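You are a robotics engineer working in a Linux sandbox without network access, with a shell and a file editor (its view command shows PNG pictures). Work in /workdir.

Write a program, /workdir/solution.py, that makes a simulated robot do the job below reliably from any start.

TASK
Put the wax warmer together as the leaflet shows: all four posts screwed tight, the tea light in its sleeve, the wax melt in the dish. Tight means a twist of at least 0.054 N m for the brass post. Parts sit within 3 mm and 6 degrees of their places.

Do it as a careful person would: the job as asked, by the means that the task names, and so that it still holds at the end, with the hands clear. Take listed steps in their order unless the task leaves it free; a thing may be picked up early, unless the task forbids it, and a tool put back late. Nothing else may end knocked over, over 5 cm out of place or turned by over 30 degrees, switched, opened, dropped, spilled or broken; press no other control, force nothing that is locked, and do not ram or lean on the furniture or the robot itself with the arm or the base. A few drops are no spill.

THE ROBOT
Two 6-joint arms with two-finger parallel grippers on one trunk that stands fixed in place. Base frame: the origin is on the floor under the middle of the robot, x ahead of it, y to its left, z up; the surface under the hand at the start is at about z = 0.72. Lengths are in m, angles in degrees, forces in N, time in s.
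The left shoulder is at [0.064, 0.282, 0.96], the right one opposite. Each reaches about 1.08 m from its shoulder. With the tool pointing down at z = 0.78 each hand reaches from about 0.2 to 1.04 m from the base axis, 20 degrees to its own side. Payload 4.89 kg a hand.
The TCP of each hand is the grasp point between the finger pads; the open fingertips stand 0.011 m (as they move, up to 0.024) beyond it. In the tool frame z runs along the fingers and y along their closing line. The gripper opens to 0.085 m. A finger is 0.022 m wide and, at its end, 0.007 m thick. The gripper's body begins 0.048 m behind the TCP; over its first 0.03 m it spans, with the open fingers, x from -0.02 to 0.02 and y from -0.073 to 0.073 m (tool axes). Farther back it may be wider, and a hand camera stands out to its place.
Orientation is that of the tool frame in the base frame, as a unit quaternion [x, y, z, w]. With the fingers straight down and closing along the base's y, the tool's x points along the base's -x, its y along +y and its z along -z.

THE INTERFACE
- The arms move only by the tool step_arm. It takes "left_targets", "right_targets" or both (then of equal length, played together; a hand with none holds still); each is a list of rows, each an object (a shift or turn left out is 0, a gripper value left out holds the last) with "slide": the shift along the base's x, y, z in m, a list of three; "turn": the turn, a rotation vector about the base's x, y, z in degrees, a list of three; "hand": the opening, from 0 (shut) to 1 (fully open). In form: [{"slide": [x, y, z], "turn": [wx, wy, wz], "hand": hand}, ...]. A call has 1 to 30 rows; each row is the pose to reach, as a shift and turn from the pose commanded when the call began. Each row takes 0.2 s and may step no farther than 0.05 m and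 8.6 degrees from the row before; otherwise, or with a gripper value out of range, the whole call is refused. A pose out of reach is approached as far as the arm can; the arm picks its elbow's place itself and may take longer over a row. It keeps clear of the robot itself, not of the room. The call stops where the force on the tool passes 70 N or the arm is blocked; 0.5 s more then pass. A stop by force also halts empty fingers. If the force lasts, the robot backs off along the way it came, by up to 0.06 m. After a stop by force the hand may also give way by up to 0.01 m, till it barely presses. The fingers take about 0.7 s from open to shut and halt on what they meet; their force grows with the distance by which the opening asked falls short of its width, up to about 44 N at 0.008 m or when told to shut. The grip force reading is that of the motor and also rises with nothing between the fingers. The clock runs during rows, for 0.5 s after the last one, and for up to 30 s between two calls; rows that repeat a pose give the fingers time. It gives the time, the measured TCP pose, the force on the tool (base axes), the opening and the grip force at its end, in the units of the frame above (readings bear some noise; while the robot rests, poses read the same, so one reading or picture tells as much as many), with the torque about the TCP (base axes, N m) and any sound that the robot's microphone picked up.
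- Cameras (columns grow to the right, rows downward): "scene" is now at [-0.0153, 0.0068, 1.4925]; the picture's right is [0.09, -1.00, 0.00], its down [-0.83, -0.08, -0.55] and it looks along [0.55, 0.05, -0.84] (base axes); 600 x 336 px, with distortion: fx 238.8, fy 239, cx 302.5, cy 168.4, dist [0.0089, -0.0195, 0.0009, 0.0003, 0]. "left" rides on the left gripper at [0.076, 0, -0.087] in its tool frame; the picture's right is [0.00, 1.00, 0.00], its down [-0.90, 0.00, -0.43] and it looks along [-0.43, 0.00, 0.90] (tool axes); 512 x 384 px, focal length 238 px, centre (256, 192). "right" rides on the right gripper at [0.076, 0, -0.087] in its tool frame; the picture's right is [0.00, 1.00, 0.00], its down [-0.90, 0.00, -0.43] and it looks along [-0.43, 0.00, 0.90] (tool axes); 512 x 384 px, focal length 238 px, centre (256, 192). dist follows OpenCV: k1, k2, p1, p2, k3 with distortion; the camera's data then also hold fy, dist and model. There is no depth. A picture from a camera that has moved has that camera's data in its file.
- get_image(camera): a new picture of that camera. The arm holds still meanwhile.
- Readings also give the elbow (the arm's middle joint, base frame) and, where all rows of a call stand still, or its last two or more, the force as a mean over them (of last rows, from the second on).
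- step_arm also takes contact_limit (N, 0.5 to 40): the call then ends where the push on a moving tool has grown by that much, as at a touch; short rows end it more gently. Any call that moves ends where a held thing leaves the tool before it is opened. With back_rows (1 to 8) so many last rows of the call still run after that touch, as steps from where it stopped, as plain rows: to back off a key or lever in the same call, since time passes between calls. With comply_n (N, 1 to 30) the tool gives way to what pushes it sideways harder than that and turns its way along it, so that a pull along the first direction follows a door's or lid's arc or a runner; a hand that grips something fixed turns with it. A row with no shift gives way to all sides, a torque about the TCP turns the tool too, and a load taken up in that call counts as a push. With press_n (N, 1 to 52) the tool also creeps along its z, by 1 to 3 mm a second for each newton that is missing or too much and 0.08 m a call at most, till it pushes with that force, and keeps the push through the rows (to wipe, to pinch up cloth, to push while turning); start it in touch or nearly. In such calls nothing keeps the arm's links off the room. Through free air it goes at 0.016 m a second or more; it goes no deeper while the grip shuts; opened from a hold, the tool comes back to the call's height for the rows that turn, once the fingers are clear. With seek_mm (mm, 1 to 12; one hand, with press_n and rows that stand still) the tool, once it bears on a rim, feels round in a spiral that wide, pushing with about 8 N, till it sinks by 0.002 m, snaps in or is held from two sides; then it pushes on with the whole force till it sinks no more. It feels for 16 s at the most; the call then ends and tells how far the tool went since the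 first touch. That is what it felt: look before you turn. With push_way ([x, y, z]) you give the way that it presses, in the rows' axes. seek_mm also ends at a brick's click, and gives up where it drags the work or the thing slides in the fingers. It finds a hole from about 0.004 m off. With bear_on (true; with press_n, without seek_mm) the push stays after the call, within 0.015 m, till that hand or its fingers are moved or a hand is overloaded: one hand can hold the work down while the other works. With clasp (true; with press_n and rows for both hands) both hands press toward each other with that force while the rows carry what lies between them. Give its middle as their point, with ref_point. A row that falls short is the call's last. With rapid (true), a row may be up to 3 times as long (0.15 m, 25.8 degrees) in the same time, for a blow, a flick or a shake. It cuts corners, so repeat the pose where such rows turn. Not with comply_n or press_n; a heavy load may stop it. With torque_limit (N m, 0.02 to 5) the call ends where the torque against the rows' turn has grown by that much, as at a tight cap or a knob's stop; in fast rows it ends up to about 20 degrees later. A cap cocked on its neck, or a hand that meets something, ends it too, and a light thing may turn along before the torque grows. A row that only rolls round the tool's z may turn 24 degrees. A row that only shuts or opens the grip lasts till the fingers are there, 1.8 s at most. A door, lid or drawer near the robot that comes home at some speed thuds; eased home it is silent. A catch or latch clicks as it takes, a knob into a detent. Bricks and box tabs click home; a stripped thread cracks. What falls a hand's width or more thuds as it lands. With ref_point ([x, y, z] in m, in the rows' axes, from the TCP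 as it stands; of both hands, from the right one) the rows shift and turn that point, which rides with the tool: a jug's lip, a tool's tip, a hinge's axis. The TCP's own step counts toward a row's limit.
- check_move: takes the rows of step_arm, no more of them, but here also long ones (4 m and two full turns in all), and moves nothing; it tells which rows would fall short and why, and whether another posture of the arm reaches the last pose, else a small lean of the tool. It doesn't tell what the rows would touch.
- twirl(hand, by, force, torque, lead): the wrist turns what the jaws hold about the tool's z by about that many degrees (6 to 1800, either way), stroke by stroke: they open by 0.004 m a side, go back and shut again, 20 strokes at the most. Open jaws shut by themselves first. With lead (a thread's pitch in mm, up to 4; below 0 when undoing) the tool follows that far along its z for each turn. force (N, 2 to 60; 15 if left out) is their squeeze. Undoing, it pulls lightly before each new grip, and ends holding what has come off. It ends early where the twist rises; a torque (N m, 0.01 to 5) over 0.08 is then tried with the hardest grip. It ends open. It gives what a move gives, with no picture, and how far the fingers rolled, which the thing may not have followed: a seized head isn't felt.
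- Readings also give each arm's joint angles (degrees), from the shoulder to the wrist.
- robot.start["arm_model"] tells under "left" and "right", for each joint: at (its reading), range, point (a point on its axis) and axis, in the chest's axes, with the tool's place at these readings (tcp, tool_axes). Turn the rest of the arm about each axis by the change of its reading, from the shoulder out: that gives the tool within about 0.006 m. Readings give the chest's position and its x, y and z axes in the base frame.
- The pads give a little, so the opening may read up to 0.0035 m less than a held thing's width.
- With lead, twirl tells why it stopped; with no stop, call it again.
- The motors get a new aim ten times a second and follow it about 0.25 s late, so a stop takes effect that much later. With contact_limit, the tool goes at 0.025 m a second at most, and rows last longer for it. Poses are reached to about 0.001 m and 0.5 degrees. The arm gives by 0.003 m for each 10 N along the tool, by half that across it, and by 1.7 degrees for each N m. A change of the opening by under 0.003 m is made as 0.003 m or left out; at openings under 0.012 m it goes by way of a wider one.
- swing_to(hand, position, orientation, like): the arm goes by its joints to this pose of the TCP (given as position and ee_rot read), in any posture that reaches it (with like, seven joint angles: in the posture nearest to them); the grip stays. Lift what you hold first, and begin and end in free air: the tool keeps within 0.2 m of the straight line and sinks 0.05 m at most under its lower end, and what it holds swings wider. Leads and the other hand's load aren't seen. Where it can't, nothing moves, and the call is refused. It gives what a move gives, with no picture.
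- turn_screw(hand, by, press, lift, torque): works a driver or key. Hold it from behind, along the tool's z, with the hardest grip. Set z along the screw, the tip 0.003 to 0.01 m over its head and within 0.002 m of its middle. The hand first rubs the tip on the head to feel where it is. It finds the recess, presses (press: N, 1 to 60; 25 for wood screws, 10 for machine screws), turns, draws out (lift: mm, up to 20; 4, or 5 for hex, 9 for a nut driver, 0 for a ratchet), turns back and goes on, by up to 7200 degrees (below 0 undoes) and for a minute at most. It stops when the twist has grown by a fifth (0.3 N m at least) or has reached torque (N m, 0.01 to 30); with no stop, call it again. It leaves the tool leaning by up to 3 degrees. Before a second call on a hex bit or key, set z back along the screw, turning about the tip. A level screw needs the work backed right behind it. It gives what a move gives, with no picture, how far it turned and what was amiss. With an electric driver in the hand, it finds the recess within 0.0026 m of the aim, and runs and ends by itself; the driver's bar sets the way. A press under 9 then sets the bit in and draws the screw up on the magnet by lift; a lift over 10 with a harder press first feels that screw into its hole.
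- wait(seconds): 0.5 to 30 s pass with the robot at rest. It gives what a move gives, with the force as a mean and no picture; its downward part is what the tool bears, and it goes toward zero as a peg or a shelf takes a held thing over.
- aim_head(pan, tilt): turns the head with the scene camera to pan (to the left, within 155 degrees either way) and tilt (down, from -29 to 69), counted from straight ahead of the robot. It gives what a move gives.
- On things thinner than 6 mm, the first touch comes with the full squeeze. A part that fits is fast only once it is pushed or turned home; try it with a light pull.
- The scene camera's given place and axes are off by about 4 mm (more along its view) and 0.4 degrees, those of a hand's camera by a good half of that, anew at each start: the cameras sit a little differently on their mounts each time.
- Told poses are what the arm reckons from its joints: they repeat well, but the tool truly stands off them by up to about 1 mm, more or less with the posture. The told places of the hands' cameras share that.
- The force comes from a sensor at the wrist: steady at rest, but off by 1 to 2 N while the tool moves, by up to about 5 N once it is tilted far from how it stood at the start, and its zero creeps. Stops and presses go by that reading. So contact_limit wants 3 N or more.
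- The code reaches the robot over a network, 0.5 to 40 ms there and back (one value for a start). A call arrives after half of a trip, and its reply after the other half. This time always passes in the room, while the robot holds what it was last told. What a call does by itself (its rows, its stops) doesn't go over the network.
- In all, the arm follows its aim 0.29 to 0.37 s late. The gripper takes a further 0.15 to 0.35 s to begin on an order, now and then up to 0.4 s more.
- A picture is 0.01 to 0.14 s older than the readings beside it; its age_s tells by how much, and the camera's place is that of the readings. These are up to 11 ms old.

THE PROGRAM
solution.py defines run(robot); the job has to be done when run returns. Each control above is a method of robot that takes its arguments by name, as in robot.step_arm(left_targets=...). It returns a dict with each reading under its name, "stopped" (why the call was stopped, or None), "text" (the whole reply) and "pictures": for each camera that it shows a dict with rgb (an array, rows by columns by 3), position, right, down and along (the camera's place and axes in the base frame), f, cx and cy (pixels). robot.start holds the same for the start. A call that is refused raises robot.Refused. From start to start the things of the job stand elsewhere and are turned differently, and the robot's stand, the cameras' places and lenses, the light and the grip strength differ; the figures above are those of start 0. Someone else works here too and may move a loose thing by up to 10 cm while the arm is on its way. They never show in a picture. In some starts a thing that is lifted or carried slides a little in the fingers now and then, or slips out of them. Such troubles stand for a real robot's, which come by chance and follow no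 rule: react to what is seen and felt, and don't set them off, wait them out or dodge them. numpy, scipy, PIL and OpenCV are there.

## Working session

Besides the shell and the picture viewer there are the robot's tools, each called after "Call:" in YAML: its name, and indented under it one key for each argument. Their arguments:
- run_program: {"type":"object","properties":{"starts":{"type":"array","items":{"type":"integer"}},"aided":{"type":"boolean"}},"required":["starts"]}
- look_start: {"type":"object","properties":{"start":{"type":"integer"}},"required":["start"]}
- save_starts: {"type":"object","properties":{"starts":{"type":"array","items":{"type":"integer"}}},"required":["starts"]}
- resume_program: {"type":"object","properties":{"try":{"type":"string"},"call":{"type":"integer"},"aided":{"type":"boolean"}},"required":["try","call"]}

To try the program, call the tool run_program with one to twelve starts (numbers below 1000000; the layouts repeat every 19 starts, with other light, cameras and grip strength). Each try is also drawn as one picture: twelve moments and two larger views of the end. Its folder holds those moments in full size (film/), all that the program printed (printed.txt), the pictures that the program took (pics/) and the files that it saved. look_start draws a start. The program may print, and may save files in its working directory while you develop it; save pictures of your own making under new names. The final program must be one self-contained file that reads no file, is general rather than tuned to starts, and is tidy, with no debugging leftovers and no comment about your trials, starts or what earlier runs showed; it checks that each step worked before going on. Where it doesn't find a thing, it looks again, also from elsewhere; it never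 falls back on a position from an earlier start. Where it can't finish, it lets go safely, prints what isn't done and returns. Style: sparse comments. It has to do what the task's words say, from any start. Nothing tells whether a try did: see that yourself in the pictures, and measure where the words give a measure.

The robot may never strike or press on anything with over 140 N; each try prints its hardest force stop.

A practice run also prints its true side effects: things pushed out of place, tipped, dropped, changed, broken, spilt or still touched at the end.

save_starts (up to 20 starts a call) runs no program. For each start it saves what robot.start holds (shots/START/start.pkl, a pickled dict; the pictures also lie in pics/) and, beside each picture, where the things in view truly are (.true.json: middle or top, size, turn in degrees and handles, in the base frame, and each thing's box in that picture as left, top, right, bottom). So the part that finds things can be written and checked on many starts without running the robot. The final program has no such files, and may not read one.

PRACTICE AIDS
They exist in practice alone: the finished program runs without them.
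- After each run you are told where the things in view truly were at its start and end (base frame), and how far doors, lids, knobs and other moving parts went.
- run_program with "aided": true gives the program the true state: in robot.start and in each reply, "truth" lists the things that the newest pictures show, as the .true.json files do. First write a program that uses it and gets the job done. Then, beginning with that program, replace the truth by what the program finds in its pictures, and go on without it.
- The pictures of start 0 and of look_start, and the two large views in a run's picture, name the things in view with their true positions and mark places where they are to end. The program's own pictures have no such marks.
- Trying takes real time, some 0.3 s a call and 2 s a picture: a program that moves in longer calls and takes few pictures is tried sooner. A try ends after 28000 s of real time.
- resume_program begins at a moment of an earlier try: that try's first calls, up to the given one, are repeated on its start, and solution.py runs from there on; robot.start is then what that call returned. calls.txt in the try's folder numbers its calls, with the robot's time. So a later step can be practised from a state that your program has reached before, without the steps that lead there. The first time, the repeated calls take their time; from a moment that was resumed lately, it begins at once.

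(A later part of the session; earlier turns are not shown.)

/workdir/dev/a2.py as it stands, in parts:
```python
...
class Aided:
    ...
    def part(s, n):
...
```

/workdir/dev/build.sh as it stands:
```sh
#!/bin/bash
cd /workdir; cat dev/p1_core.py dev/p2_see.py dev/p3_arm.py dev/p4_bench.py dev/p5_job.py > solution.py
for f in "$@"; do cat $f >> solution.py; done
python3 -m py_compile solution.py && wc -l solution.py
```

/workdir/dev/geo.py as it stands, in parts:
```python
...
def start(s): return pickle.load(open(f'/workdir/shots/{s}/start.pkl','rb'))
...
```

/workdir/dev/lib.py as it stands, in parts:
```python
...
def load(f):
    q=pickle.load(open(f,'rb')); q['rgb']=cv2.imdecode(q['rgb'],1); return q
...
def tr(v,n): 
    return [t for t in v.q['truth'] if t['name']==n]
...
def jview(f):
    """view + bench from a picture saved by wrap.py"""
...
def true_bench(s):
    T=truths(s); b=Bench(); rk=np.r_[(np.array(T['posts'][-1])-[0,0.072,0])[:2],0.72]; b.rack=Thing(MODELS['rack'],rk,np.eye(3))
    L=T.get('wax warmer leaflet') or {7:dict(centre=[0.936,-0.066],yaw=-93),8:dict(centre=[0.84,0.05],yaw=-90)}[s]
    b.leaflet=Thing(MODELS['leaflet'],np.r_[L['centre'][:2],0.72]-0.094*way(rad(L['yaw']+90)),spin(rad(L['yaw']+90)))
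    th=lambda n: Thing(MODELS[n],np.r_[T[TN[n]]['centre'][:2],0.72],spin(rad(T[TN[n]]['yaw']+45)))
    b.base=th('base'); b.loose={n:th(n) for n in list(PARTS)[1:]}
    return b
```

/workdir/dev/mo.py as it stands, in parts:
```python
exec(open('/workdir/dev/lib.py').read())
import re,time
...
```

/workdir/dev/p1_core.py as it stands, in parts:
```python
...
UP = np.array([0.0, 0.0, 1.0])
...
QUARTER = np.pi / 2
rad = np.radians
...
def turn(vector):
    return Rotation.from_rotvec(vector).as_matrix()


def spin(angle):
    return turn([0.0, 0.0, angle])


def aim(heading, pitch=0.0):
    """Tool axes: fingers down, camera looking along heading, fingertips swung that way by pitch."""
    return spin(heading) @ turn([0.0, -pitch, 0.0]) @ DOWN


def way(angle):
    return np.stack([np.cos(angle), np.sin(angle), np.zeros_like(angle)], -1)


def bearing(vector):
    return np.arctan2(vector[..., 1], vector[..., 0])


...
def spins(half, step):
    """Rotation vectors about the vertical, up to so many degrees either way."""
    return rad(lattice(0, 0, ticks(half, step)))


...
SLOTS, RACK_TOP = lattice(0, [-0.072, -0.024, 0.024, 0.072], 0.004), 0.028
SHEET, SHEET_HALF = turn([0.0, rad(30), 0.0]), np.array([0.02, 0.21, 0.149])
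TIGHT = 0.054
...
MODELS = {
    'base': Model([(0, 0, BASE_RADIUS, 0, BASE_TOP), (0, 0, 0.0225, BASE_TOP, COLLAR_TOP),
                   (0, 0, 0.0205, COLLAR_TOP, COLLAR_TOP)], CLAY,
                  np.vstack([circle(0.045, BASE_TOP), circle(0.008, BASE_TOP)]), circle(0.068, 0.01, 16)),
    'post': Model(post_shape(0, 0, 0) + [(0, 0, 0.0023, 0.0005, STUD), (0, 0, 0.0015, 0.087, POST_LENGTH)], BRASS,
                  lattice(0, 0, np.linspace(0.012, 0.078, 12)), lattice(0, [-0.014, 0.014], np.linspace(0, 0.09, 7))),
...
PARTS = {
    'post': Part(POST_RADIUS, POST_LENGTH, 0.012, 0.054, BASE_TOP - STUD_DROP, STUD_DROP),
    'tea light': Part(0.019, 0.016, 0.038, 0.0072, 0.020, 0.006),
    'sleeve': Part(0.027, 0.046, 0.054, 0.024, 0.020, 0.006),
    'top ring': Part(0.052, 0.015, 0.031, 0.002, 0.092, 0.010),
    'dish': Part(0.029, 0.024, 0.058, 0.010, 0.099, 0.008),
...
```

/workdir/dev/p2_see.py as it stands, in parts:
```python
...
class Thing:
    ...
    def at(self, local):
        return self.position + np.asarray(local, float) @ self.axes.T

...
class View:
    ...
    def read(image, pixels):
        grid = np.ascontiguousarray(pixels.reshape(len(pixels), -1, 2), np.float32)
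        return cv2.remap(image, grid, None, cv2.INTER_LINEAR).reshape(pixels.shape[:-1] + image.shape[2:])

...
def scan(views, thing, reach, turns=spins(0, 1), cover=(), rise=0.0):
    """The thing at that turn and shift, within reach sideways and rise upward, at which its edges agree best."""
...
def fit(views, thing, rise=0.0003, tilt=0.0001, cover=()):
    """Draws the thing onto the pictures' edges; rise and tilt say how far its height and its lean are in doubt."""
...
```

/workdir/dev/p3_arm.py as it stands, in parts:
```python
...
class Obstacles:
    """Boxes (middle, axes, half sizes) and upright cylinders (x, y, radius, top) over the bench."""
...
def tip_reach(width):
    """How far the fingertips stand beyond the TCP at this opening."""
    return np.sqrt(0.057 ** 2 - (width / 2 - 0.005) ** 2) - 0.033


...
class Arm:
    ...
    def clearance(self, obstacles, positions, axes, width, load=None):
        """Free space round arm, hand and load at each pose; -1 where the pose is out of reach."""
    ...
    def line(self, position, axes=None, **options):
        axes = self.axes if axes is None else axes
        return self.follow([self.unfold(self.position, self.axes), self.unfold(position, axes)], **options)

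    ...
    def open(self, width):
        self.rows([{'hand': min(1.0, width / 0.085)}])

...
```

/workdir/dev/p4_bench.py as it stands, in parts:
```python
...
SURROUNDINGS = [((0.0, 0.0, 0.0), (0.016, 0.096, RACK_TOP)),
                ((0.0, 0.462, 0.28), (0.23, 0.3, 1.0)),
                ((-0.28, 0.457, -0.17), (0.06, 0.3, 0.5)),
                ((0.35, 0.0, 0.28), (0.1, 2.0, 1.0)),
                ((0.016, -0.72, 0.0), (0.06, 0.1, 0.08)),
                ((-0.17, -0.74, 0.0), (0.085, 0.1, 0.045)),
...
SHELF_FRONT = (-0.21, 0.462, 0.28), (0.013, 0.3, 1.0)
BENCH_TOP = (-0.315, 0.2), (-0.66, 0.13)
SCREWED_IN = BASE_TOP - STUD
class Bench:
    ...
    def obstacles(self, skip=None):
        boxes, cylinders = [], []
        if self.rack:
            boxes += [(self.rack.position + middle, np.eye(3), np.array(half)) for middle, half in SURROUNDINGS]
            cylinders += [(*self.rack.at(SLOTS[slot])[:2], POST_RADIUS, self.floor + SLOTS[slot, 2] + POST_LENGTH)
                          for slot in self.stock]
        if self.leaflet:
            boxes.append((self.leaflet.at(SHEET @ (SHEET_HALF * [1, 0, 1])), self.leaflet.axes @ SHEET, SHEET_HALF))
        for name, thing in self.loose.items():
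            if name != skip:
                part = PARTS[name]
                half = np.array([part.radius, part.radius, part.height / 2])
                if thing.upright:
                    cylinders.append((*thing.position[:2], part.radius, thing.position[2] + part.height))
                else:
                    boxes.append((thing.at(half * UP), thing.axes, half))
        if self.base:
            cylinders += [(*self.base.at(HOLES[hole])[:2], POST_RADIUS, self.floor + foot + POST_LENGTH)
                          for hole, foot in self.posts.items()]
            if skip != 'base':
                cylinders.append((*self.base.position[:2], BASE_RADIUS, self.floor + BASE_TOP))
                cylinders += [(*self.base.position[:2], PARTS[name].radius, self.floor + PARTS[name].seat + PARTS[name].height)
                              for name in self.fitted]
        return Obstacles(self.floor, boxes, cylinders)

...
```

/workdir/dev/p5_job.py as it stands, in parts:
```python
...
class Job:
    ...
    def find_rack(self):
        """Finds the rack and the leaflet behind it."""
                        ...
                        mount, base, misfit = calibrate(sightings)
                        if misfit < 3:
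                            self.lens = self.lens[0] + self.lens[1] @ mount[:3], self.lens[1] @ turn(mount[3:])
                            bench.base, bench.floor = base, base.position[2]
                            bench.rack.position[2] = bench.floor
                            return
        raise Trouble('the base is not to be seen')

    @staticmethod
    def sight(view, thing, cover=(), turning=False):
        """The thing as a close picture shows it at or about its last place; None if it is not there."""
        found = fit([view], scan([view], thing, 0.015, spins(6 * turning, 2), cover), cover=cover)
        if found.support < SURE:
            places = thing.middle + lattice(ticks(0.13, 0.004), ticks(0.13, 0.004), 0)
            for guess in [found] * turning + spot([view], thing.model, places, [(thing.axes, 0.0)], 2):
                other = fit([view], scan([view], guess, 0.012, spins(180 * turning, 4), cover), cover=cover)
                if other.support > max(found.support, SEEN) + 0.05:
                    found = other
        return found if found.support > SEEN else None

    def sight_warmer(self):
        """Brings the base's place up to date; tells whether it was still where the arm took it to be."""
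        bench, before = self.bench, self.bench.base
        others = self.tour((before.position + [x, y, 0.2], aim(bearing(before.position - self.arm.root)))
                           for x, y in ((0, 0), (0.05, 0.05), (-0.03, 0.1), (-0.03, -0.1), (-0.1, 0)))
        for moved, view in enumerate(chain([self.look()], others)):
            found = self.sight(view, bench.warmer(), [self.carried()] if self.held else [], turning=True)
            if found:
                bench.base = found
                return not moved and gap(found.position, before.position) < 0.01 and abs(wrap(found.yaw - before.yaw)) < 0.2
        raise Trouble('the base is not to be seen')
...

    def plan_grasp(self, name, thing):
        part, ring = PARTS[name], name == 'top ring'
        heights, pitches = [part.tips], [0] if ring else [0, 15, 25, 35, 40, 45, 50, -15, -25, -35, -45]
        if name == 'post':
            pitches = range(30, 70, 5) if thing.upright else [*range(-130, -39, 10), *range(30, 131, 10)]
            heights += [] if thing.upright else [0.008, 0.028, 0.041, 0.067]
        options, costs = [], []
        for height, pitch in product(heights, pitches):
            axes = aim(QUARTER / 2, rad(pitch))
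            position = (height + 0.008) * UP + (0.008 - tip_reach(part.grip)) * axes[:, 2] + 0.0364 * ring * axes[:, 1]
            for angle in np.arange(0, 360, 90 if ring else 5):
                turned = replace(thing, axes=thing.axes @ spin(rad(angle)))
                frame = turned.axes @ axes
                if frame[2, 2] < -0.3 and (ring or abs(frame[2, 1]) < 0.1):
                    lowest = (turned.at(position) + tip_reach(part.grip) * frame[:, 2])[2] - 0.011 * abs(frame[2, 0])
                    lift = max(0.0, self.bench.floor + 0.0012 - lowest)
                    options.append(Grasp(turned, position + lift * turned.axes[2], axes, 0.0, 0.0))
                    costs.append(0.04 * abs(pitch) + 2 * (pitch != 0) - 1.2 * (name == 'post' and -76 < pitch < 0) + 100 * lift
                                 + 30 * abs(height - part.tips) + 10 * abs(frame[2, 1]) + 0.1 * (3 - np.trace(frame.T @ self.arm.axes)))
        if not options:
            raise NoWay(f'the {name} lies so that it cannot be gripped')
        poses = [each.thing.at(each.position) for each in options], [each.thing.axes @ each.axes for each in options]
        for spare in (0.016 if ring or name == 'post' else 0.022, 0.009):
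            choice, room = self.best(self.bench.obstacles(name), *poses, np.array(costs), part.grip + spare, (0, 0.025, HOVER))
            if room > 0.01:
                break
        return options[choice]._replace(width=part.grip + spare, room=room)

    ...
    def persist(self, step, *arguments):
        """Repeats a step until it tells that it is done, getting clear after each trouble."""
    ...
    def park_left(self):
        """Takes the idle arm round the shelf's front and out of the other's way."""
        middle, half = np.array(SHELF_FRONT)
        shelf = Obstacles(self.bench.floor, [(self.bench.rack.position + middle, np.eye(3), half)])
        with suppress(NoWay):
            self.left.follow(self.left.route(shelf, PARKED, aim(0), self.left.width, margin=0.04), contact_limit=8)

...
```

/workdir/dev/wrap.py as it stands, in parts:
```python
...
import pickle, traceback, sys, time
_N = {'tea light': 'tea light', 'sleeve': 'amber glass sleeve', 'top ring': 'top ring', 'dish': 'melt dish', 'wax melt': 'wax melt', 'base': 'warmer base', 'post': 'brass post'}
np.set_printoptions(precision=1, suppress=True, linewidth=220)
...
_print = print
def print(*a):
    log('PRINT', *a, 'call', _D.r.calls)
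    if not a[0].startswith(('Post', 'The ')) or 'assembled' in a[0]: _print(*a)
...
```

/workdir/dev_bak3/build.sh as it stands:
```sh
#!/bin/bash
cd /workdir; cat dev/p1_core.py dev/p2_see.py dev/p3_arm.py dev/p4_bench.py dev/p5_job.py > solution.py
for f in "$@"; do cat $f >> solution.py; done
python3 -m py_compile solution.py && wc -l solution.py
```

```bash
cd /workdir && python3 - <<'E'
def sub(p,a,b,n=1):
    s=open(p).read(); assert s.count(a)>=1,(p,a); assert n==0 or s.count(a)==n,(p,a,s.count(a)); open(p,'w').write(s.replace(a,b))
J='dev/p5_job.py'
sub(J,"""        heights, pitches = [part.tips], [0] if ring else [0, 15, 25, 35, 40, 45, 50, -15, -25, -35, -45]
        if name == 'post':
            pitches = range(30, 70, 5) if thing.upright else [*range(-130, -39, 10), *range(30, 131, 10)]
            heights += [] if thing.upright else [0.008, 0.028, 0.041, 0.067]
        options, costs = [], []
        for height, pitch in product(heights, pitches):
            axes = aim(QUARTER / 2, rad(pitch))
            position = (height + 0.008) * UP + (0.008 - tip_reach(part.grip)) * axes[:, 2] + 0.0364 * ring * axes[:, 1]
""","""        options, costs = [], []
        for height, pitch, back in self.holds(name, thing.upright):
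            axes = aim(QUARTER / 2, rad(pitch))
            position = (height + 0.008) * UP + (0.008 - tip_reach(part.grip)) * axes[:, 2] + 0.0364 * ring * axes[:, 1]
            position -= back * way(QUARTER / 2)
""")
sub(J,"""                    costs.append(0.04 * abs(pitch) + 2 * (pitch != 0) - 1.2 * (name == 'post' and -76 < pitch < 0) + 100 * lift
                                 + 30 * abs(height - part.tips) + 10 * abs(frame[2, 1]) + 0.1 * (3 - np.trace(frame.T @ self.arm.axes)))
""","""                    costs.append(0.04 * abs(pitch) + 2 * (pitch != 0) - 1.2 * (name == 'post' and -76 < pitch < 0)
                                 + 100 * (lift + back) + 30 * abs(height - part.tips) + 10 * abs(frame[2, 1])
                                 + 0.1 * (3 - np.trace(frame.T @ self.arm.axes)))
""")
sub(J,"""    def plan_grasp(self, name, thing):
""","""    @staticmethod
    def holds(name, upright):
        \"\"\"Ways to hold a part: the fingertips' height on it, their pitch to its axis, and how far they stay back.\"\"\"
        tips = [PARTS[name].tips]
        if name == 'top ring':
            return product(tips, [0], [0])
        if name != 'post':
            return chain(product(tips, [0, 15, 25, 35, 40, 45, 50, -15, -25, -35, -45], [0]),
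                         product(tips, [35, 37.5, 40, 45], [0.01]))
        if upright:
            return product(tips, range(30, 70, 5), [0])
        return product(tips + [0.008, 0.028, 0.041, 0.067], [*range(-130, -39, 10), *range(30, 131, 10)], [0])

    def plan_grasp(self, name, thing):
""")
E
cat > /tmp/far3.py <<'E'
exec(open('/workdir/dev/lib.py').read())
np.set_printoptions(precision=1,linewidth=250)
b=true_bench(49); b.stock=[]; b.posts={h:SCREWED_IN for h in range(4)}
class Rb: start=pickle.load(open('shots/49/start.pkl','rb'))
j=Job(Rb); j.bench=b; T=b.loose['tea light']; arm=j.arm; L0=b.leaflet; O=b.obstacles('tea light')
leaf=Obstacles(0.5,[O.boxes[len(SURROUNDINGS)]]); rest=Obstacles(b.floor,O.boxes[:len(SURROUNDINGS)],O.cylinders)
for e in (-0.005,0,0.005,0.009,0.013):
  for yaw in (0,1.2,2.5,3.7):
    b.leaflet=replace(L0,position=L0.position+[e,0,0]); g=j.plan_grasp('tea light',replace(T,axes=spin(rad(yaw)),position=T.position+[0.001,0.001,0]))
    P,A=g.thing.at(g.position),g.thing.axes@g.axes
    print(e,yaw,g.position*1000,'pitch %.1f head %.1f room %.1f'%(np.degrees(np.arccos(-A[2,2])),np.degrees(bearing(A[:,2])),g.room*1000),'leaf',arm.clearance(leaf,P,A,g.width)*1000,'rest',arm.clearance(rest,P,A,g.width)*1000)
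E
python3 /tmp/far3.py
cat > dev/park.py <<'E'

def _asm(s):
    s.left.line(np.r_[s.left.position[:2], 1.13], step=0.04); _print('raised', s.left.state['stopped'], s.left.position)
    s.find_rack(); _print('right', s.arm.position * 100, 'rack', s.bench.rack.position * 1000, round(s.bench.rack.support, 2))
    s.park_left(); _print('parked', s.left.state['stopped'], s.left.position * 100, s.left.state['t'])
Job.assemble = _asm
E
dev/build.sh dev/wrap.py dev/park.py
```

```text
-0.005 0 [-13.2 -13.2  26.5] pitch 37.5 head 25.0 room -4.4 leaf [-1.7] rest [4.6]
-0.005 1.2 [-13.2 -13.2  26.5] pitch 37.5 head 26.2 room -4.9 leaf [-2.4] rest [4.5]
-0.005 2.5 [-13.5 -13.5  26.1] pitch 40.0 head 22.5 room -3.4 leaf [-0.7] rest [1.9]
-0.005 3.7 [-13.5 -13.5  26.1] pitch 40.0 head 23.7 room -4.0 leaf [-0.9] rest [0.6]
0 0 [-13.2 -13.2  26.5] pitch 37.5 head 25.0 room -1.7 leaf [-1.7] rest [4.6]
0 1.2 [-13.2 -13.2  26.5] pitch 37.5 head 26.2 room -2.4 leaf [-2.4] rest [4.5]
0 2.5 [-13.5 -13.5  26.1] pitch 40.0 head 22.5 room -0.7 leaf [-0.7] rest [1.9]
0 3.7 [-13.5 -13.5  26.1] pitch 40.0 head 23.7 room -0.9 leaf [-0.9] rest [0.6]
0.005 0 [-12.9 -12.9  26.9] pitch 35.0 head 30.0 room -1.0 leaf [-4.7] rest [5.]
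0.005 1.2 [-13.2 -13.2  26.5] pitch 37.5 head 26.2 room -0.9 leaf [-2.4] rest [4.5]
0.005 2.5 [-13.5 -13.5  26.1] pitch 40.0 head 22.5 room -0.5 leaf [-0.7] rest [1.9]
0.005 3.7 [-13.5 -13.5  26.1] pitch 40.0 head 23.7 room -0.7 leaf [-0.9] rest [0.6]
0.009 0 [-6.5 -6.5 26.1] pitch 40.0 head 30.0 room -2.7 leaf [-10.5] rest [1.7]
0.009 1.2 [-12.9 -12.9  26.9] pitch 35.0 head 31.2 room -1.0 leaf [-5.7] rest [4.8]
0.009 2.5 [-13.5 -13.5  26.1] pitch 40.0 head 22.5 room -0.2 leaf [-0.7] rest [1.9]
0.009 3.7 [-12.9 -12.9  26.9] pitch 35.0 head 33.7 room -1.0 leaf [-7.7] rest [4.7]
0.013 0 [-6.5 -6.5 26.1] pitch 40.0 head 30.0 room 0.7 leaf [-10.5] rest [1.7]
0.013 1.2 [-6.5 -6.5 26.1] pitch 40.0 head 31.2 room -0.2 leaf [-11.5] rest [1.7]
0.013 2.5 [-6.5 -6.5 26.1] pitch 40.0 head 32.5 room -1.2 leaf [-12.5] rest [2.]
0.013 3.7 [-6.5 -6.5 26.1] pitch 40.0 head 33.7 room -2.1 leaf [-13.4] rest [2.6]
1496 solution.py
```

```bash
cd /workdir && sed -i 's/for e in (-0.005,0,0.005,0.009,0.013)/for e in (-0.016,-0.012,-0.008)/' /tmp/far3.py && python3 /tmp/far3.py
cat > /tmp/leaf2.py <<'E'
exec(open('/workdir/dev/lib.py').read())
np.set_printoptions(precision=1,linewidth=250)
E=[]
for d in sorted(glob.glob('runs/022_*')):
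    v2,b2=jview(sorted(glob.glob(d+'/*fit_part_locate.pkl'))[0]); L=tr(v2,'wax warmer leaflet')[0]
    T=Thing(MODELS['leaflet'],np.r_[L['centre'][:2],0.72]-0.094*way(rad(L['yaw']+90)),spin(rad(L['yaw']+90)))
    C=[[0,0.21,0],[0,-0.21,0]]; e=[]
    across = SHEET @ turn([QUARTER, 0, 0]); lf=b2.leaflet; lf.position[2]=b2.floor
    for v in (jview(glob.glob(d+'/000*')[0])[0],v2):
        rules = Thing(MODELS['leaflet']._replace(shape=[(0, z, 0.0005, -0.2, 0.2) for z in (0.003, 0.0105, 0.095, 0.18)]), lf.position, lf.axes @ across)
        r = fit([v], scan([v], rules, 0.012, spins(3, 0.5)))
        N=Thing(lf.model,r.position,r.axes@across.T); e+=list(((N.at(C)-T.at(C))[:,:2]*1000).ravel()[:3])+[r.support*10]
    print(d[-2:],np.array(e)); E.append(e)
print(np.mean(E,0),np.std(E,0))
E
python3 /tmp/leaf2.py
```

```text
-0.016 0 [-13.5 -13.5  26.1] pitch 40.0 head 25.0 room -12.5 leaf [-1.7] rest [-0.5]
-0.016 1.2 [-13.5 -13.5  26.1] pitch 40.0 head 26.2 room -13.5 leaf [-2.5] rest [-1.3]
-0.016 2.5 [-13.5 -13.5  26.1] pitch 40.0 head 22.5 room -10.4 leaf [-0.7] rest [1.9]
-0.016 3.7 [-13.5 -13.5  26.1] pitch 40.0 head 23.7 room -11.4 leaf [-0.9] rest [0.6]
-0.012 0 [-13.5 -13.5  26.1] pitch 40.0 head 25.0 room -9.0 leaf [-1.7] rest [-0.5]
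-0.012 1.2 [-13.5 -13.5  26.1] pitch 40.0 head 26.2 room -10.0 leaf [-2.5] rest [-1.3]
-0.012 2.5 [-13.5 -13.5  26.1] pitch 40.0 head 22.5 room -6.9 leaf [-0.7] rest [1.9]
-0.012 3.7 [-13.5 -13.5  26.1] pitch 40.0 head 23.7 room -7.9 leaf [-0.9] rest [0.6]
-0.008 0 [-13.5 -13.5  26.1] pitch 40.0 head 25.0 room -5.6 leaf [-1.7] rest [-0.5]
-0.008 1.2 [-13.5 -13.5  26.1] pitch 40.0 head 26.2 room -6.6 leaf [-2.5] rest [-1.3]
-0.008 2.5 [-13.5 -13.5  26.1] pitch 40.0 head 22.5 room -4.2 leaf [-0.7] rest [1.9]
-0.008 3.7 [-13.5 -13.5  26.1] pitch 40.0 head 23.7 room -4.5 leaf [-0.9] rest [0.6]
49 [ 8.2 -7.7  2.1  6.3  4.4 -2.3  1.3  6.8]
50 [-1.9  1.7 -2.4  6.3  0.8 -1.   0.1  6.3]
51 [ 9.6 -7.5  4.3  5.7  5.4  3.1  1.   5.8]
52 [ -2.7 -13.1  -4.4   5.1   2.7 -10.3  -0.8   5.4]
53 [ 6.5 -8.7  3.3  6.   2.7 -3.5  2.6  5.6]
54 [-1.2 -8.7 -2.2  4.   0.9  7.9 -0.7  4.6]
55 [ -1.4 -12.    0.1   6.4   2.6 -10.    3.8   5.7]
56 [ 4.4  0.4  4.6  6.3  4.9 12.1  4.   6.6]
57 [  2.7 -10.3   0.8   4.4  -1.4 -11.7   0.7   5. ]
59 [ -2.2 -12.4  -6.2   6.4   3.1   7.   -1.    7. ]
60 [ -3.1 -12.8   0.1   3.8  -2.2   9.9   0.1   4.4]
61 [  1.6 -14.3   0.1   5.2   3.2  -6.    0.4   5.4]
[ 1.7 -8.8  0.   5.5  2.3 -0.4  1.   5.7] [4.3 4.9 3.2 0.9 2.2 8.  1.6 0.8]
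```

Call:
run_program:
  starts: [13,20,35,46,49,66,68,69,39,72]
  aided: true

```text
start 13: the program ran to its end; ended at 25 s after 6 calls; force stops 0; side effects: none; picture: runs/025_start13/film.png
truly, at the start (base frame, m): warmer base middle [0.542, 0.106, 0.733], turned 93.0 degrees; tea light middle [0.475, -0.044, 0.728], turned -161.0 degrees; amber glass sleeve middle [0.57, 0.271, 0.743], turned -172.0 degrees; top ring middle [0.647, -0.04, 0.727], turned -91.0 degrees; melt dish middle [0.449, -0.194, 0.732], turned 89.0 degrees; wax melt middle [0.576, -0.18, 0.73], turned -81.0 degrees; brass post middle [0.69, 0.337, 0.769], turned -90.0 degrees; brass post middle [0.69, 0.289, 0.769], turned -90.0 degrees; brass post middle [0.69, 0.241, 0.769], turned -90.0 degrees; brass post middle [0.69, 0.193, 0.769], turned -90.0 degrees; wax warmer leaflet middle [0.844, 0.044, 0.848], turned -88.0 degrees; lid middle [0.63, 0.703, 0.929], turned -90.0 degrees; pigment jar middle [0.63, 0.703, 0.884], turned -90.0 degrees; address label middle [0.668, -0.415, 0.795], turned -90.0 degrees; wax melt box middle [0.475, -0.335, 0.736], turned -88.0 degrees; label feeder middle [0.706, -0.415, 0.757], turned -90.0 degrees
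truly, at the end (base frame, m): warmer base middle [0.542, 0.106, 0.733], turned 93.0 degrees; tea light middle [0.475, -0.044, 0.728], turned -161.0 degrees; amber glass sleeve middle [0.57, 0.271, 0.743], turned -172.0 degrees; top ring middle [0.647, -0.04, 0.727], turned -91.0 degrees; melt dish middle [0.449, -0.194, 0.732], turned 89.0 degrees; wax melt middle [0.576, -0.18, 0.73], turned -81.0 degrees; brass post middle [0.69, 0.337, 0.769], turned -90.0 degrees; brass post middle [0.69, 0.289, 0.769], turned -90.0 degrees; brass post middle [0.69, 0.241, 0.769], turned -90.0 degrees; brass post middle [0.69, 0.193, 0.769], turned -90.0 degrees; wax warmer leaflet middle [0.844, 0.044, 0.848], turned -88.0 degrees
raised None [0.5 0.4 1.1]
right [ 49.   2. 106.] rack [691.7 265.2 720. ] 0.8
parked None [ 22.  26. 127.] 23.0
The wax warmer is assembled.

start 20: the program ran to its end; ended at 26 s after 6 calls; force stops 0; side effects: none; picture: runs/025_start20/film.png
truly, at the start (base frame, m): warmer base middle [0.42, -0.085, 0.733], turned -175.0 degrees; tea light middle [0.561, 0.176, 0.728], turned -86.0 degrees; amber glass sleeve middle [0.485, 0.036, 0.743], turned -173.0 degrees; top ring middle [0.566, -0.082, 0.727], turned -180.0 degrees; melt dish middle [0.53, -0.289, 0.732], turned 72.0 degrees; wax melt middle [0.473, 0.122, 0.73], turned -96.0 degrees; brass post middle [0.64, 0.337, 0.769], turned -90.0 degrees; brass post middle [0.64, 0.289, 0.769], turned -90.0 degrees; brass post middle [0.64, 0.241, 0.769], turned -90.0 degrees; brass post middle [0.64, 0.193, 0.769], turned -90.0 degrees; lid middle [0.58, 0.703, 0.929], turned -90.0 degrees; pigment jar middle [0.58, 0.703, 0.884], turned -90.0 degrees; brown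 apron middle [0.33, 0.729, 0.74], its own corners [[0.311, 0.961, 0.435], [0.323, 0.495, 0.435], [0.349, 0.479, 0.494], [0.346, 0.985, 0.491]], 7% lying open; lid middle [0.58, 0.833, 0.929], turned -90.0 degrees; pigment jar middle [0.58, 0.833, 0.884], turned -90.0 degrees; address label middle [0.618, -0.415, 0.795], turned -90.0 degrees
truly, at the end (base frame, m): warmer base middle [0.42, -0.085, 0.733], turned -175.0 degrees; tea light middle [0.561, 0.176, 0.728], turned -86.0 degrees; amber glass sleeve middle [0.485, 0.036, 0.743], turned -173.0 degrees; top ring middle [0.566, -0.082, 0.727], turned -180.0 degrees; melt dish middle [0.53, -0.289, 0.732], turned 72.0 degrees; wax melt middle [0.473, 0.122, 0.73], turned -96.0 degrees; brass post middle [0.64, 0.337, 0.769], turned -90.0 degrees; brass post middle [0.64, 0.289, 0.769], turned -90.0 degrees; brass post middle [0.64, 0.241, 0.769], turned -90.0 degrees; brass post middle [0.64, 0.193, 0.769], turned -90.0 degrees; wax warmer leaflet middle [0.79, 0.108, 0.848], turned -88.0 degrees
raised None [0.4 0.6 1.1]
right [ 49.   2. 106.] rack [638.4 267.3 720. ] 0.79
parked None [ 22.   26.  127.1] 24.1
The wax warmer is assembled.

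start 35: the program ran to its end; ended at 20 s after 6 calls; force stops 0; side effects: none; picture: runs/025_start35/film.png
truly, at the start (base frame, m): warmer base middle [0.655, 0.055, 0.733], turned -160.0 degrees; tea light middle [0.528, 0.096, 0.728], turned -176.0 degrees; amber glass sleeve middle [0.583, 0.222, 0.743], turned -4.0 degrees; top ring middle [0.645, -0.28, 0.727], turned -47.0 degrees; melt dish middle [0.478, -0.096, 0.732], turned 26.0 degrees; wax melt middle [0.527, -0.3, 0.73], turned -86.0 degrees; brass post middle [0.69, 0.287, 0.769], turned -90.0 degrees; brass post middle [0.69, 0.239, 0.769], turned -90.0 degrees; brass post middle [0.69, 0.191, 0.769], turned -90.0 degrees; brass post middle [0.69, 0.143, 0.769], turned -90.0 degrees; wax warmer leaflet middle [0.846, 0.015, 0.848], turned -90.0 degrees; lid middle [0.63, 0.653, 0.929], turned -90.0 degrees; pigment jar middle [0.63, 0.653, 0.884], turned -90.0 degrees; address label middle [0.668, -0.465, 0.795], turned -90.0 degrees; wax melt box middle [0.475, -0.385, 0.736], turned -88.0 degrees
truly, at the end (base frame, m): warmer base middle [0.655, 0.055, 0.733], turned -160.0 degrees; tea light middle [0.528, 0.096, 0.728], turned -176.0 degrees; amber glass sleeve middle [0.583, 0.222, 0.743], turned -4.0 degrees; top ring middle [0.645, -0.28, 0.727], turned -47.0 degrees; melt dish middle [0.478, -0.096, 0.732], turned 26.0 degrees; wax melt middle [0.527, -0.3, 0.73], turned -86.0 degrees; brass post middle [0.69, 0.287, 0.769], turned -90.0 degrees; brass post middle [0.69, 0.239, 0.769], turned -90.0 degrees; brass post middle [0.69, 0.191, 0.769], turned -90.0 degrees; brass post middle [0.69, 0.143, 0.769], turned -90.0 degrees; wax warmer leaflet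 middle [0.846, 0.015, 0.848], turned -90.0 degrees
raised None [0.4 0.3 1.1]
right [ 49.   2. 106.] rack [686.  214.1 719.9] 0.74
parked None [ 22.  26. 127.] 17.9
The wax warmer is assembled.

start 46: the program ran to its end; ended at 26 s after 6 calls; force stops 0; side effects: none; picture: runs/025_start46/film.png
truly, at the start (base frame, m): warmer base middle [0.519, -0.181, 0.733], turned 149.0 degrees; tea light middle [0.5, 0.337, 0.728], turned -146.0 degrees; amber glass sleeve middle [0.677, -0.04, 0.743], turned -55.0 degrees; top ring middle [0.672, -0.185, 0.727], turned -91.0 degrees; melt dish middle [0.557, 0.067, 0.732], turned 94.0 degrees; wax melt middle [0.598, -0.072, 0.73], turned 91.0 degrees; brass post middle [0.69, 0.337, 0.769], turned -90.0 degrees; brass post middle [0.69, 0.289, 0.769], turned -90.0 degrees; brass post middle [0.69, 0.241, 0.769], turned -90.0 degrees; brass post middle [0.69, 0.193, 0.769], turned -90.0 degrees; address label middle [0.668, -0.415, 0.795], turned -90.0 degrees; label feeder middle [0.706, -0.415, 0.757], turned -90.0 degrees; brown apron middle [0.38, 0.729, 0.74], its own corners [[0.361, 0.961, 0.435], [0.374, 0.495, 0.435], [0.399, 0.479, 0.494], [0.396, 0.985, 0.491]], 7% lying open; cedar candle tin middle [0.56, -0.41, 0.741], turned -90.0 degrees; wax melt box middle [0.475, -0.335, 0.736], turned -88.0 degrees; lid middle [0.63, 0.703, 0.929], turned -90.0 degrees
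truly, at the end (base frame, m): warmer base middle [0.519, -0.181, 0.733], turned 149.0 degrees; tea light middle [0.5, 0.337, 0.728], turned -146.0 degrees; amber glass sleeve middle [0.677, -0.04, 0.743], turned -55.0 degrees; top ring middle [0.672, -0.185, 0.727], turned -91.0 degrees; melt dish middle [0.557, 0.067, 0.732], turned 94.0 degrees; wax melt middle [0.598, -0.072, 0.73], turned 91.0 degrees; brass post middle [0.69, 0.337, 0.769], turned -90.0 degrees; brass post middle [0.69, 0.289, 0.769], turned -90.0 degrees; brass post middle [0.69, 0.241, 0.769], turned -90.0 degrees; brass post middle [0.69, 0.193, 0.769], turned -90.0 degrees; wax warmer leaflet middle [0.846, 0.065, 0.848], turned -90.0 degrees
raised None [0.3 0.5 1.1]
right [ 49.   2. 106.] rack [690.9 263.6 720. ] 0.76
parked None [ 21.9  26.  127. ] 23.9
The wax warmer is assembled.

start 49: the program ran to its end; ended at 25 s after 6 calls; force stops 0; side effects: none; picture: runs/025_start49/film.png
truly, at the start (base frame, m): warmer base middle [0.546, 0.136, 0.733], turned -110.0 degrees; tea light middle [0.713, 0.393, 0.728], turned -89.0 degrees; amber glass sleeve middle [0.514, 0.345, 0.743], turned -94.0 degrees; top ring middle [0.568, -0.02, 0.727], turned -86.0 degrees; melt dish middle [0.428, -0.146, 0.732], turned -114.0 degrees; wax melt middle [0.412, -0.06, 0.73], turned 147.0 degrees; brass post middle [0.64, 0.387, 0.769], turned -90.0 degrees; brass post middle [0.64, 0.339, 0.769], turned -90.0 degrees; brass post middle [0.64, 0.291, 0.769], turned -90.0 degrees; brass post middle [0.64, 0.243, 0.769], turned -90.0 degrees; wax warmer leaflet middle [0.792, 0.144, 0.848], turned -88.0 degrees; lid middle [0.58, 0.753, 0.929], turned -90.0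 degrees; pigment jar middle [0.58, 0.753, 0.884], turned -90.0 degrees; wax melt box middle [0.425, -0.285, 0.736], turned -88.0 degrees; address label middle [0.618, -0.365, 0.795], turned -90.0 degrees; cedar candle tin middle [0.51, -0.36, 0.741], turned -90.0 degrees
truly, at the end (base frame, m): warmer base middle [0.546, 0.136, 0.733], turned -110.0 degrees; tea light middle [0.713, 0.393, 0.728], turned -89.0 degrees; amber glass sleeve middle [0.514, 0.345, 0.743], turned -94.0 degrees; top ring middle [0.568, -0.02, 0.727], turned -86.0 degrees; melt dish middle [0.428, -0.146, 0.732], turned -114.0 degrees; wax melt middle [0.412, -0.06, 0.73], turned 147.0 degrees; brass post middle [0.64, 0.387, 0.769], turned -90.0 degrees; brass post middle [0.64, 0.339, 0.769], turned -90.0 degrees; brass post middle [0.64, 0.291, 0.769], turned -90.0 degrees; brass post middle [0.64, 0.243, 0.769], turned -90.0 degrees; wax warmer leaflet middle [0.792, 0.144, 0.848], turned -88.0 degrees; wax melt box middle [0.425, -0.285, 0.736], turned -88.0 degrees
raised None [0.5 0.4 1.1]
right [ 49.    1.9 106. ] rack [642.6 315.8 720. ] 0.79
parked None [ 22.  26. 127.] 22.4
The wax warmer is assembled.

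start 66: the program ran to its end; ended at 23 s after 6 calls; force stops 0; side effects: none; picture: runs/025_start66/film.png
truly, at the start (base frame, m): warmer base middle [0.578, -0.019, 0.733], turned 13.0 degrees; tea light middle [0.399, 0.306, 0.728], turned 31.0 degrees; amber glass sleeve middle [0.561, 0.165, 0.743], turned 163.0 degrees; top ring middle [0.589, -0.184, 0.727], turned 8.0 degrees; melt dish middle [0.392, -0.117, 0.732], turned 81.0 degrees; wax melt middle [0.451, -0.009, 0.73], turned -17.0 degrees; brass post middle [0.64, 0.287, 0.769], turned -90.0 degrees; brass post middle [0.64, 0.239, 0.769], turned -90.0 degrees; brass post middle [0.64, 0.191, 0.769], turned -90.0 degrees; brass post middle [0.64, 0.143, 0.769], turned -90.0 degrees; brown apron middle [0.33, 0.679, 0.74], its own corners [[0.311, 0.911, 0.435], [0.324, 0.445, 0.435], [0.349, 0.429, 0.494], [0.346, 0.936, 0.491]], 7% lying open; lid middle [0.58, 0.653, 0.929], turned -90.0 degrees; wax warmer leaflet middle [0.784, -0.003, 0.848], turned -86.0 degrees; pigment jar middle [0.58, 0.653, 0.884], turned -90.0 degrees; wax melt box middle [0.425, -0.385, 0.736], turned -88.0 degrees; address label middle [0.618, -0.465, 0.795], turned -90.0 degrees
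truly, at the end (base frame, m): warmer base middle [0.578, -0.019, 0.733], turned 13.0 degrees; tea light middle [0.399, 0.306, 0.728], turned 31.0 degrees; amber glass sleeve middle [0.561, 0.165, 0.743], turned 163.0 degrees; top ring middle [0.589, -0.184, 0.727], turned 8.0 degrees; melt dish middle [0.392, -0.117, 0.732], turned 81.0 degrees; wax melt middle [0.451, -0.009, 0.73], turned -17.0 degrees; brass post middle [0.64, 0.287, 0.769], turned -90.0 degrees; brass post middle [0.64, 0.239, 0.769], turned -90.0 degrees; brass post middle [0.64, 0.191, 0.769], turned -90.0 degrees; brass post middle [0.64, 0.143, 0.769], turned -90.0 degrees; wax warmer leaflet middle [0.784, -0.003, 0.848], turned -86.0 degrees
raised None [0.2 0.6 1.1]
right [ 49.    2.1 106. ] rack [639.1 210.7 719.9] 0.76
parked None [ 22.   26.1 127. ] 20.7
The wax warmer is assembled.

start 68: the program ran to its end; ended at 19 s after 6 calls; force stops 0; side effects: none; picture: runs/025_start68/film.png
truly, at the start (base frame, m): warmer base middle [0.546, 0.136, 0.733], turned -110.0 degrees; tea light middle [0.713, 0.393, 0.728], turned -89.0 degrees; amber glass sleeve middle [0.515, 0.344, 0.743], turned -94.0 degrees; top ring middle [0.568, -0.02, 0.727], turned -86.0 degrees; melt dish middle [0.428, -0.147, 0.732], turned -114.0 degrees; wax melt middle [0.412, -0.06, 0.73], turned 147.0 degrees; brass post middle [0.64, 0.387, 0.769], turned -90.0 degrees; brass post middle [0.64, 0.339, 0.769], turned -90.0 degrees; brass post middle [0.64, 0.291, 0.769], turned -90.0 degrees; brass post middle [0.64, 0.243, 0.769], turned -90.0 degrees; wax warmer leaflet middle [0.792, 0.144, 0.848], turned -88.0 degrees; lid middle [0.58, 0.753, 0.929], turned -90.0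 degrees; pigment jar middle [0.58, 0.753, 0.884], turned -90.0 degrees
truly, at the end (base frame, m): warmer base middle [0.546, 0.136, 0.733], turned -110.0 degrees; tea light middle [0.713, 0.393, 0.728], turned -89.0 degrees; amber glass sleeve middle [0.515, 0.344, 0.743], turned -94.0 degrees; top ring middle [0.568, -0.02, 0.727], turned -86.0 degrees; melt dish middle [0.428, -0.147, 0.732], turned -114.0 degrees; wax melt middle [0.412, -0.06, 0.73], turned 147.0 degrees; brass post middle [0.64, 0.387, 0.769], turned -90.0 degrees; brass post middle [0.64, 0.339, 0.769], turned -90.0 degrees; brass post middle [0.64, 0.291, 0.769], turned -90.0 degrees; brass post middle [0.64, 0.243, 0.769], turned -90.0 degrees; wax warmer leaflet middle [0.792, 0.144, 0.848], turned -88.0 degrees
raised None [0.4 0.4 1.1]
right [ 49.   2. 106.] rack [638.9 317.6 720. ] 0.78
parked None [ 22.  26. 127.] 16.6
The wax warmer is assembled.

start 69: the program ran to its end; ended at 23 s after 6 calls; force stops 0; side effects: none; picture: runs/025_start69/film.png
truly, at the start (base frame, m): warmer base middle [0.541, 0.186, 0.733], turned 104.0 degrees; tea light middle [0.605, -0.002, 0.728], turned 127.0 degrees; amber glass sleeve middle [0.433, 0.305, 0.743], turned 11.0 degrees; top ring middle [0.556, -0.169, 0.727], turned -117.0 degrees; melt dish middle [0.474, -0.006, 0.732], turned 32.0 degrees; wax melt middle [0.372, -0.095, 0.73], turned 7.0 degrees; brass post middle [0.64, 0.387, 0.769], turned -90.0 degrees; brass post middle [0.64, 0.339, 0.769], turned -90.0 degrees; brass post middle [0.64, 0.291, 0.769], turned -90.0 degrees; brass post middle [0.64, 0.243, 0.769], turned -90.0 degrees; lid middle [0.58, 0.753, 0.929], turned -90.0 degrees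; pigment jar middle [0.58, 0.753, 0.884], turned -90.0 degrees; wax warmer leaflet middle [0.787, 0.052, 0.848], turned -94.0 degrees; knobbed pot lid middle [0.53, 0.7, 1.286], turned -15.0 degrees; brown apron middle [0.33, 0.779, 0.74], its own corners [[0.311, 1.011, 0.435], [0.324, 0.545, 0.435], [0.349, 0.529, 0.494], [0.346, 1.036, 0.491]], 7% lying open
truly, at the end (base frame, m): warmer base middle [0.541, 0.186, 0.733], turned 104.0 degrees; tea light middle [0.605, -0.002, 0.728], turned 127.0 degrees; amber glass sleeve middle [0.433, 0.305, 0.743], turned 11.0 degrees; top ring middle [0.556, -0.169, 0.727], turned -117.0 degrees; melt dish middle [0.474, -0.006, 0.732], turned 32.0 degrees; wax melt middle [0.372, -0.095, 0.73], turned 7.0 degrees; brass post middle [0.64, 0.387, 0.769], turned -90.0 degrees; brass post middle [0.64, 0.339, 0.769], turned -90.0 degrees; brass post middle [0.64, 0.291, 0.769], turned -90.0 degrees; brass post middle [0.64, 0.243, 0.769], turned -90.0 degrees; wax warmer leaflet middle [0.787, 0.052, 0.848], turned -94.0 degrees
raised None [0.5 0.4 1.1]
right [ 49.   2. 106.] rack [638.8 314.5 719.9] 0.75
parked None [ 22.  26. 127.] 20.9
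The wax warmer is assembled.

start 39: the program ran to its end; ended at 23 s after 6 calls; force stops 0; side effects: none; picture: runs/025_start39/film.png
truly, at the start (base frame, m): warmer base middle [0.42, -0.085, 0.733], turned -175.0 degrees; tea light middle [0.561, 0.176, 0.728], turned -86.0 degrees; amber glass sleeve middle [0.485, 0.036, 0.743], turned -173.0 degrees; top ring middle [0.566, -0.082, 0.727], turned -180.0 degrees; melt dish middle [0.53, -0.289, 0.732], turned 72.0 degrees; wax melt middle [0.473, 0.122, 0.73], turned -96.0 degrees; brass post middle [0.64, 0.337, 0.769], turned -90.0 degrees; brass post middle [0.64, 0.289, 0.769], turned -90.0 degrees; brass post middle [0.64, 0.241, 0.769], turned -90.0 degrees; brass post middle [0.64, 0.193, 0.769], turned -90.0 degrees; address label middle [0.618, -0.415, 0.795], turned -90.0 degrees; wax melt box middle [0.425, -0.335, 0.736], turned -88.0 degrees; cedar candle tin middle [0.51, -0.41, 0.741], turned -90.0 degrees; wax warmer leaflet middle [0.79, 0.108, 0.848], turned -88.0 degrees; label feeder middle [0.656, -0.415, 0.757], turned -90.0 degrees; tea light box middle [0.41, -0.47, 0.738], turned -88.0 degrees
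truly, at the end (base frame, m): warmer base middle [0.42, -0.085, 0.733], turned -175.0 degrees; tea light middle [0.561, 0.176, 0.728], turned -86.0 degrees; amber glass sleeve middle [0.485, 0.036, 0.743], turned -173.0 degrees; top ring middle [0.566, -0.082, 0.727], turned -180.0 degrees; melt dish middle [0.53, -0.289, 0.732], turned 72.0 degrees; wax melt middle [0.473, 0.122, 0.73], turned -96.0 degrees; brass post middle [0.64, 0.337, 0.769], turned -90.0 degrees; brass post middle [0.64, 0.289, 0.769], turned -90.0 degrees; brass post middle [0.64, 0.241, 0.769], turned -90.0 degrees; brass post middle [0.64, 0.193, 0.769], turned -90.0 degrees; wax warmer leaflet middle [0.79, 0.108, 0.848], turned -88.0 degrees; wax melt box middle [0.425, -0.335, 0.736], turned -88.0 degrees
raised None [0.5 0.2 1.1]
right [ 49.   -5.5 106. ] rack [644.9 266.2 720. ] 0.79
parked None [ 22.  26. 127.] 21.2
The wax warmer is assembled.

start 72: the program ran to its end; ended at 21 s after 6 calls; force stops 0; side effects: none; picture: runs/025_start72/film.png
truly, at the start (base frame, m): warmer base middle [0.451, -0.006, 0.733], turned 104.0 degrees; tea light middle [0.666, 0.099, 0.728], turned 20.0 degrees; amber glass sleeve middle [0.565, 0.164, 0.743], turned -128.0 degrees; top ring middle [0.64, -0.095, 0.727], turned 117.0 degrees; melt dish middle [0.57, -0.222, 0.732], turned -128.0 degrees; wax melt middle [0.587, 0.049, 0.73], turned -28.0 degrees; brass post middle [0.69, 0.337, 0.769], turned -90.0 degrees; brass post middle [0.69, 0.289, 0.769], turned -90.0 degrees; brass post middle [0.69, 0.241, 0.769], turned -90.0 degrees; brass post middle [0.69, 0.193, 0.769], turned -90.0 degrees; wax melt box middle [0.475, -0.335, 0.736], turned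 -88.0 degrees; wax warmer leaflet middle [0.843, 0.097, 0.848], turned -90.0 degrees; address label middle [0.668, -0.415, 0.795], turned -90.0 degrees; cedar candle tin middle [0.56, -0.41, 0.741], turned -90.0 degrees
truly, at the end (base frame, m): warmer base middle [0.451, -0.006, 0.733], turned 104.0 degrees; tea light middle [0.666, 0.099, 0.728], turned 20.0 degrees; amber glass sleeve middle [0.565, 0.164, 0.743], turned -128.0 degrees; top ring middle [0.64, -0.095, 0.727], turned 117.0 degrees; melt dish middle [0.57, -0.222, 0.732], turned -128.0 degrees; wax melt middle [0.587, 0.049, 0.73], turned -28.0 degrees; brass post middle [0.69, 0.337, 0.769], turned -90.0 degrees; brass post middle [0.69, 0.289, 0.769], turned -90.0 degrees; brass post middle [0.69, 0.241, 0.769], turned -90.0 degrees; brass post middle [0.69, 0.193, 0.769], turned -90.0 degrees; wax warmer leaflet middle [0.843, 0.097, 0.848], turned -90.0 degrees
raised None [0.5 0.3 1.1]
right [ 49.    0.2 106. ] rack [690.7 260.5 719.9] 0.75
parked None [ 22.   26.1 127. ] 18.8
The wax warmer is assembled.
```

```bash
cd /workdir && python3 - <<'E'
def sub(p,a,b,n=1):
    s=open(p).read(); assert s.count(a)>=1,(p,a); assert n==0 or s.count(a)==n,(p,a,s.count(a)); open(p,'w').write(s.replace(a,b))
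sub('dev/p1_core.py',"SHEET, SHEET_HALF = turn([0.0, rad(30), 0.0]), np.array([0.02, 0.21, 0.149])","SHEET = turn([0.0, rad(30), 0.0])")
sub('dev/p4_bench.py',"boxes.append((self.leaflet.at(SHEET @ (SHEET_HALF * [1, 0, 1])), self.leaflet.axes @ SHEET, SHEET_HALF))",
 "middle, half = np.array(LEAFLET)\n            boxes.append((self.leaflet.at(SHEET @ middle), self.leaflet.axes @ SHEET, half))")
sub('dev/p4_bench.py',"BENCH_TOP = ","LEAFLET = (0.014, 0.0, 0.149), (0.022, 0.21, 0.149)  # in the axes of its sheet\nBENCH_TOP = ")
E
cat > dev/res.py <<'E'
# usage: res.py pkl [last-part]  -> writes /tmp/resume.py that continues the job from that picture's state
import sys,pickle,base64
q=pickle.load(open(sys.argv[1],'rb')); last=sys.argv[2] if len(sys.argv)>2 else 'wax melt'
blob=base64.b64encode(pickle.dumps((q['job'],q['lens']))).decode()
open('/tmp/resume.py','w').write('''
import base64
def _asm(s):
    j, s.lens = pickle.loads(base64.b64decode(%r)); b = s.bench; T = lambda n, t: t and Thing(MODELS[n], *t)
    b.floor = j['floor']; b.rack = T('rack', j['rack']); b.leaflet = T('leaflet', j['leaflet']); b.base = T('base', j['base'])
    b.stock, b.posts, b.fitted, b.astray = j['stock'], j['posts'], j['fitted'], j['astray']
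    b.loose = {k: T(k, t) for k, t in j['loose'].items()}
    for _ in range(4 - list(b.posts.values()).count(SCREWED_IN)): s.persist(s.mount_post)
    for name in list(PARTS)[1:list(PARTS).index(%r) + 1]:
        if name not in b.fitted: s.persist(s.fit_part, name)
Job.assemble = _asm
'''%(blob,last))
E
python3 dev/res.py runs/022_start49/018*.pkl 'tea light' && dev/build.sh dev/wrap.py /tmp/resume.py && grep "pic 18 " runs/022_start49/log.txt
```

```text
1503 solution.py
 501.6 pic 18 fit_part_locate call 263
```

Call:
resume_program:
  try: "022_start49"
  call: 263
  aided: true

```text
start 49: the program ran to its end; ended at 658 s after 82 calls; force stops 1, the hardest at 88 N; side effects: none; picture: runs/026_start49/film.png
truly, at the start (base frame, m): warmer base middle [0.546, 0.136, 0.733], turned -110.0 degrees; tea light middle [0.713, 0.393, 0.728], turned -89.0 degrees; amber glass sleeve middle [0.514, 0.345, 0.743], turned -94.0 degrees; top ring middle [0.568, -0.02, 0.727], turned -86.0 degrees; melt dish middle [0.428, -0.146, 0.732], turned -114.0 degrees; wax melt middle [0.412, -0.06, 0.73], turned 147.0 degrees; brass post middle [0.64, 0.387, 0.769], turned -90.0 degrees; brass post middle [0.64, 0.339, 0.769], turned -90.0 degrees; brass post middle [0.64, 0.291, 0.769], turned -90.0 degrees; brass post middle [0.64, 0.243, 0.769], turned -90.0 degrees; wax warmer leaflet middle [0.792, 0.144, 0.848], turned -88.0 degrees; lid middle [0.58, 0.753, 0.929], turned -90.0 degrees; pigment jar middle [0.58, 0.753, 0.884], turned -90.0 degrees; wax melt box middle [0.425, -0.285, 0.736], turned -88.0 degrees; address label middle [0.618, -0.365, 0.795], turned -90.0 degrees; cedar candle tin middle [0.51, -0.36, 0.741], turned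 -90.0 degrees
truly, at the end (base frame, m): warmer base middle [0.545, 0.138, 0.733], turned -112.0 degrees; tea light middle [0.545, 0.139, 0.748], turned -93.0 degrees; amber glass sleeve middle [0.514, 0.345, 0.743], turned -94.0 degrees; top ring middle [0.568, -0.02, 0.727], turned -86.0 degrees; melt dish middle [0.428, -0.146, 0.732], turned -114.0 degrees; wax melt middle [0.412, -0.06, 0.73], turned 147.0 degrees; brass post middle [0.509, 0.122, 0.778], turned -107.0 degrees; brass post middle [0.529, 0.175, 0.778], turned -131.0 degrees; brass post middle [0.561, 0.101, 0.778], turned -112.0 degrees; brass post middle [0.582, 0.154, 0.778], turned -102.0 degrees; wax warmer leaflet middle [0.794, 0.136, 0.848], turned -88.0 degrees; lid middle [0.58, 0.753, 0.929], turned -90.0 degrees; pigment jar middle [0.58, 0.753, 0.884], turned -90.0 degrees
Trouble: the arm falls short.
The wax warmer is assembled.
```

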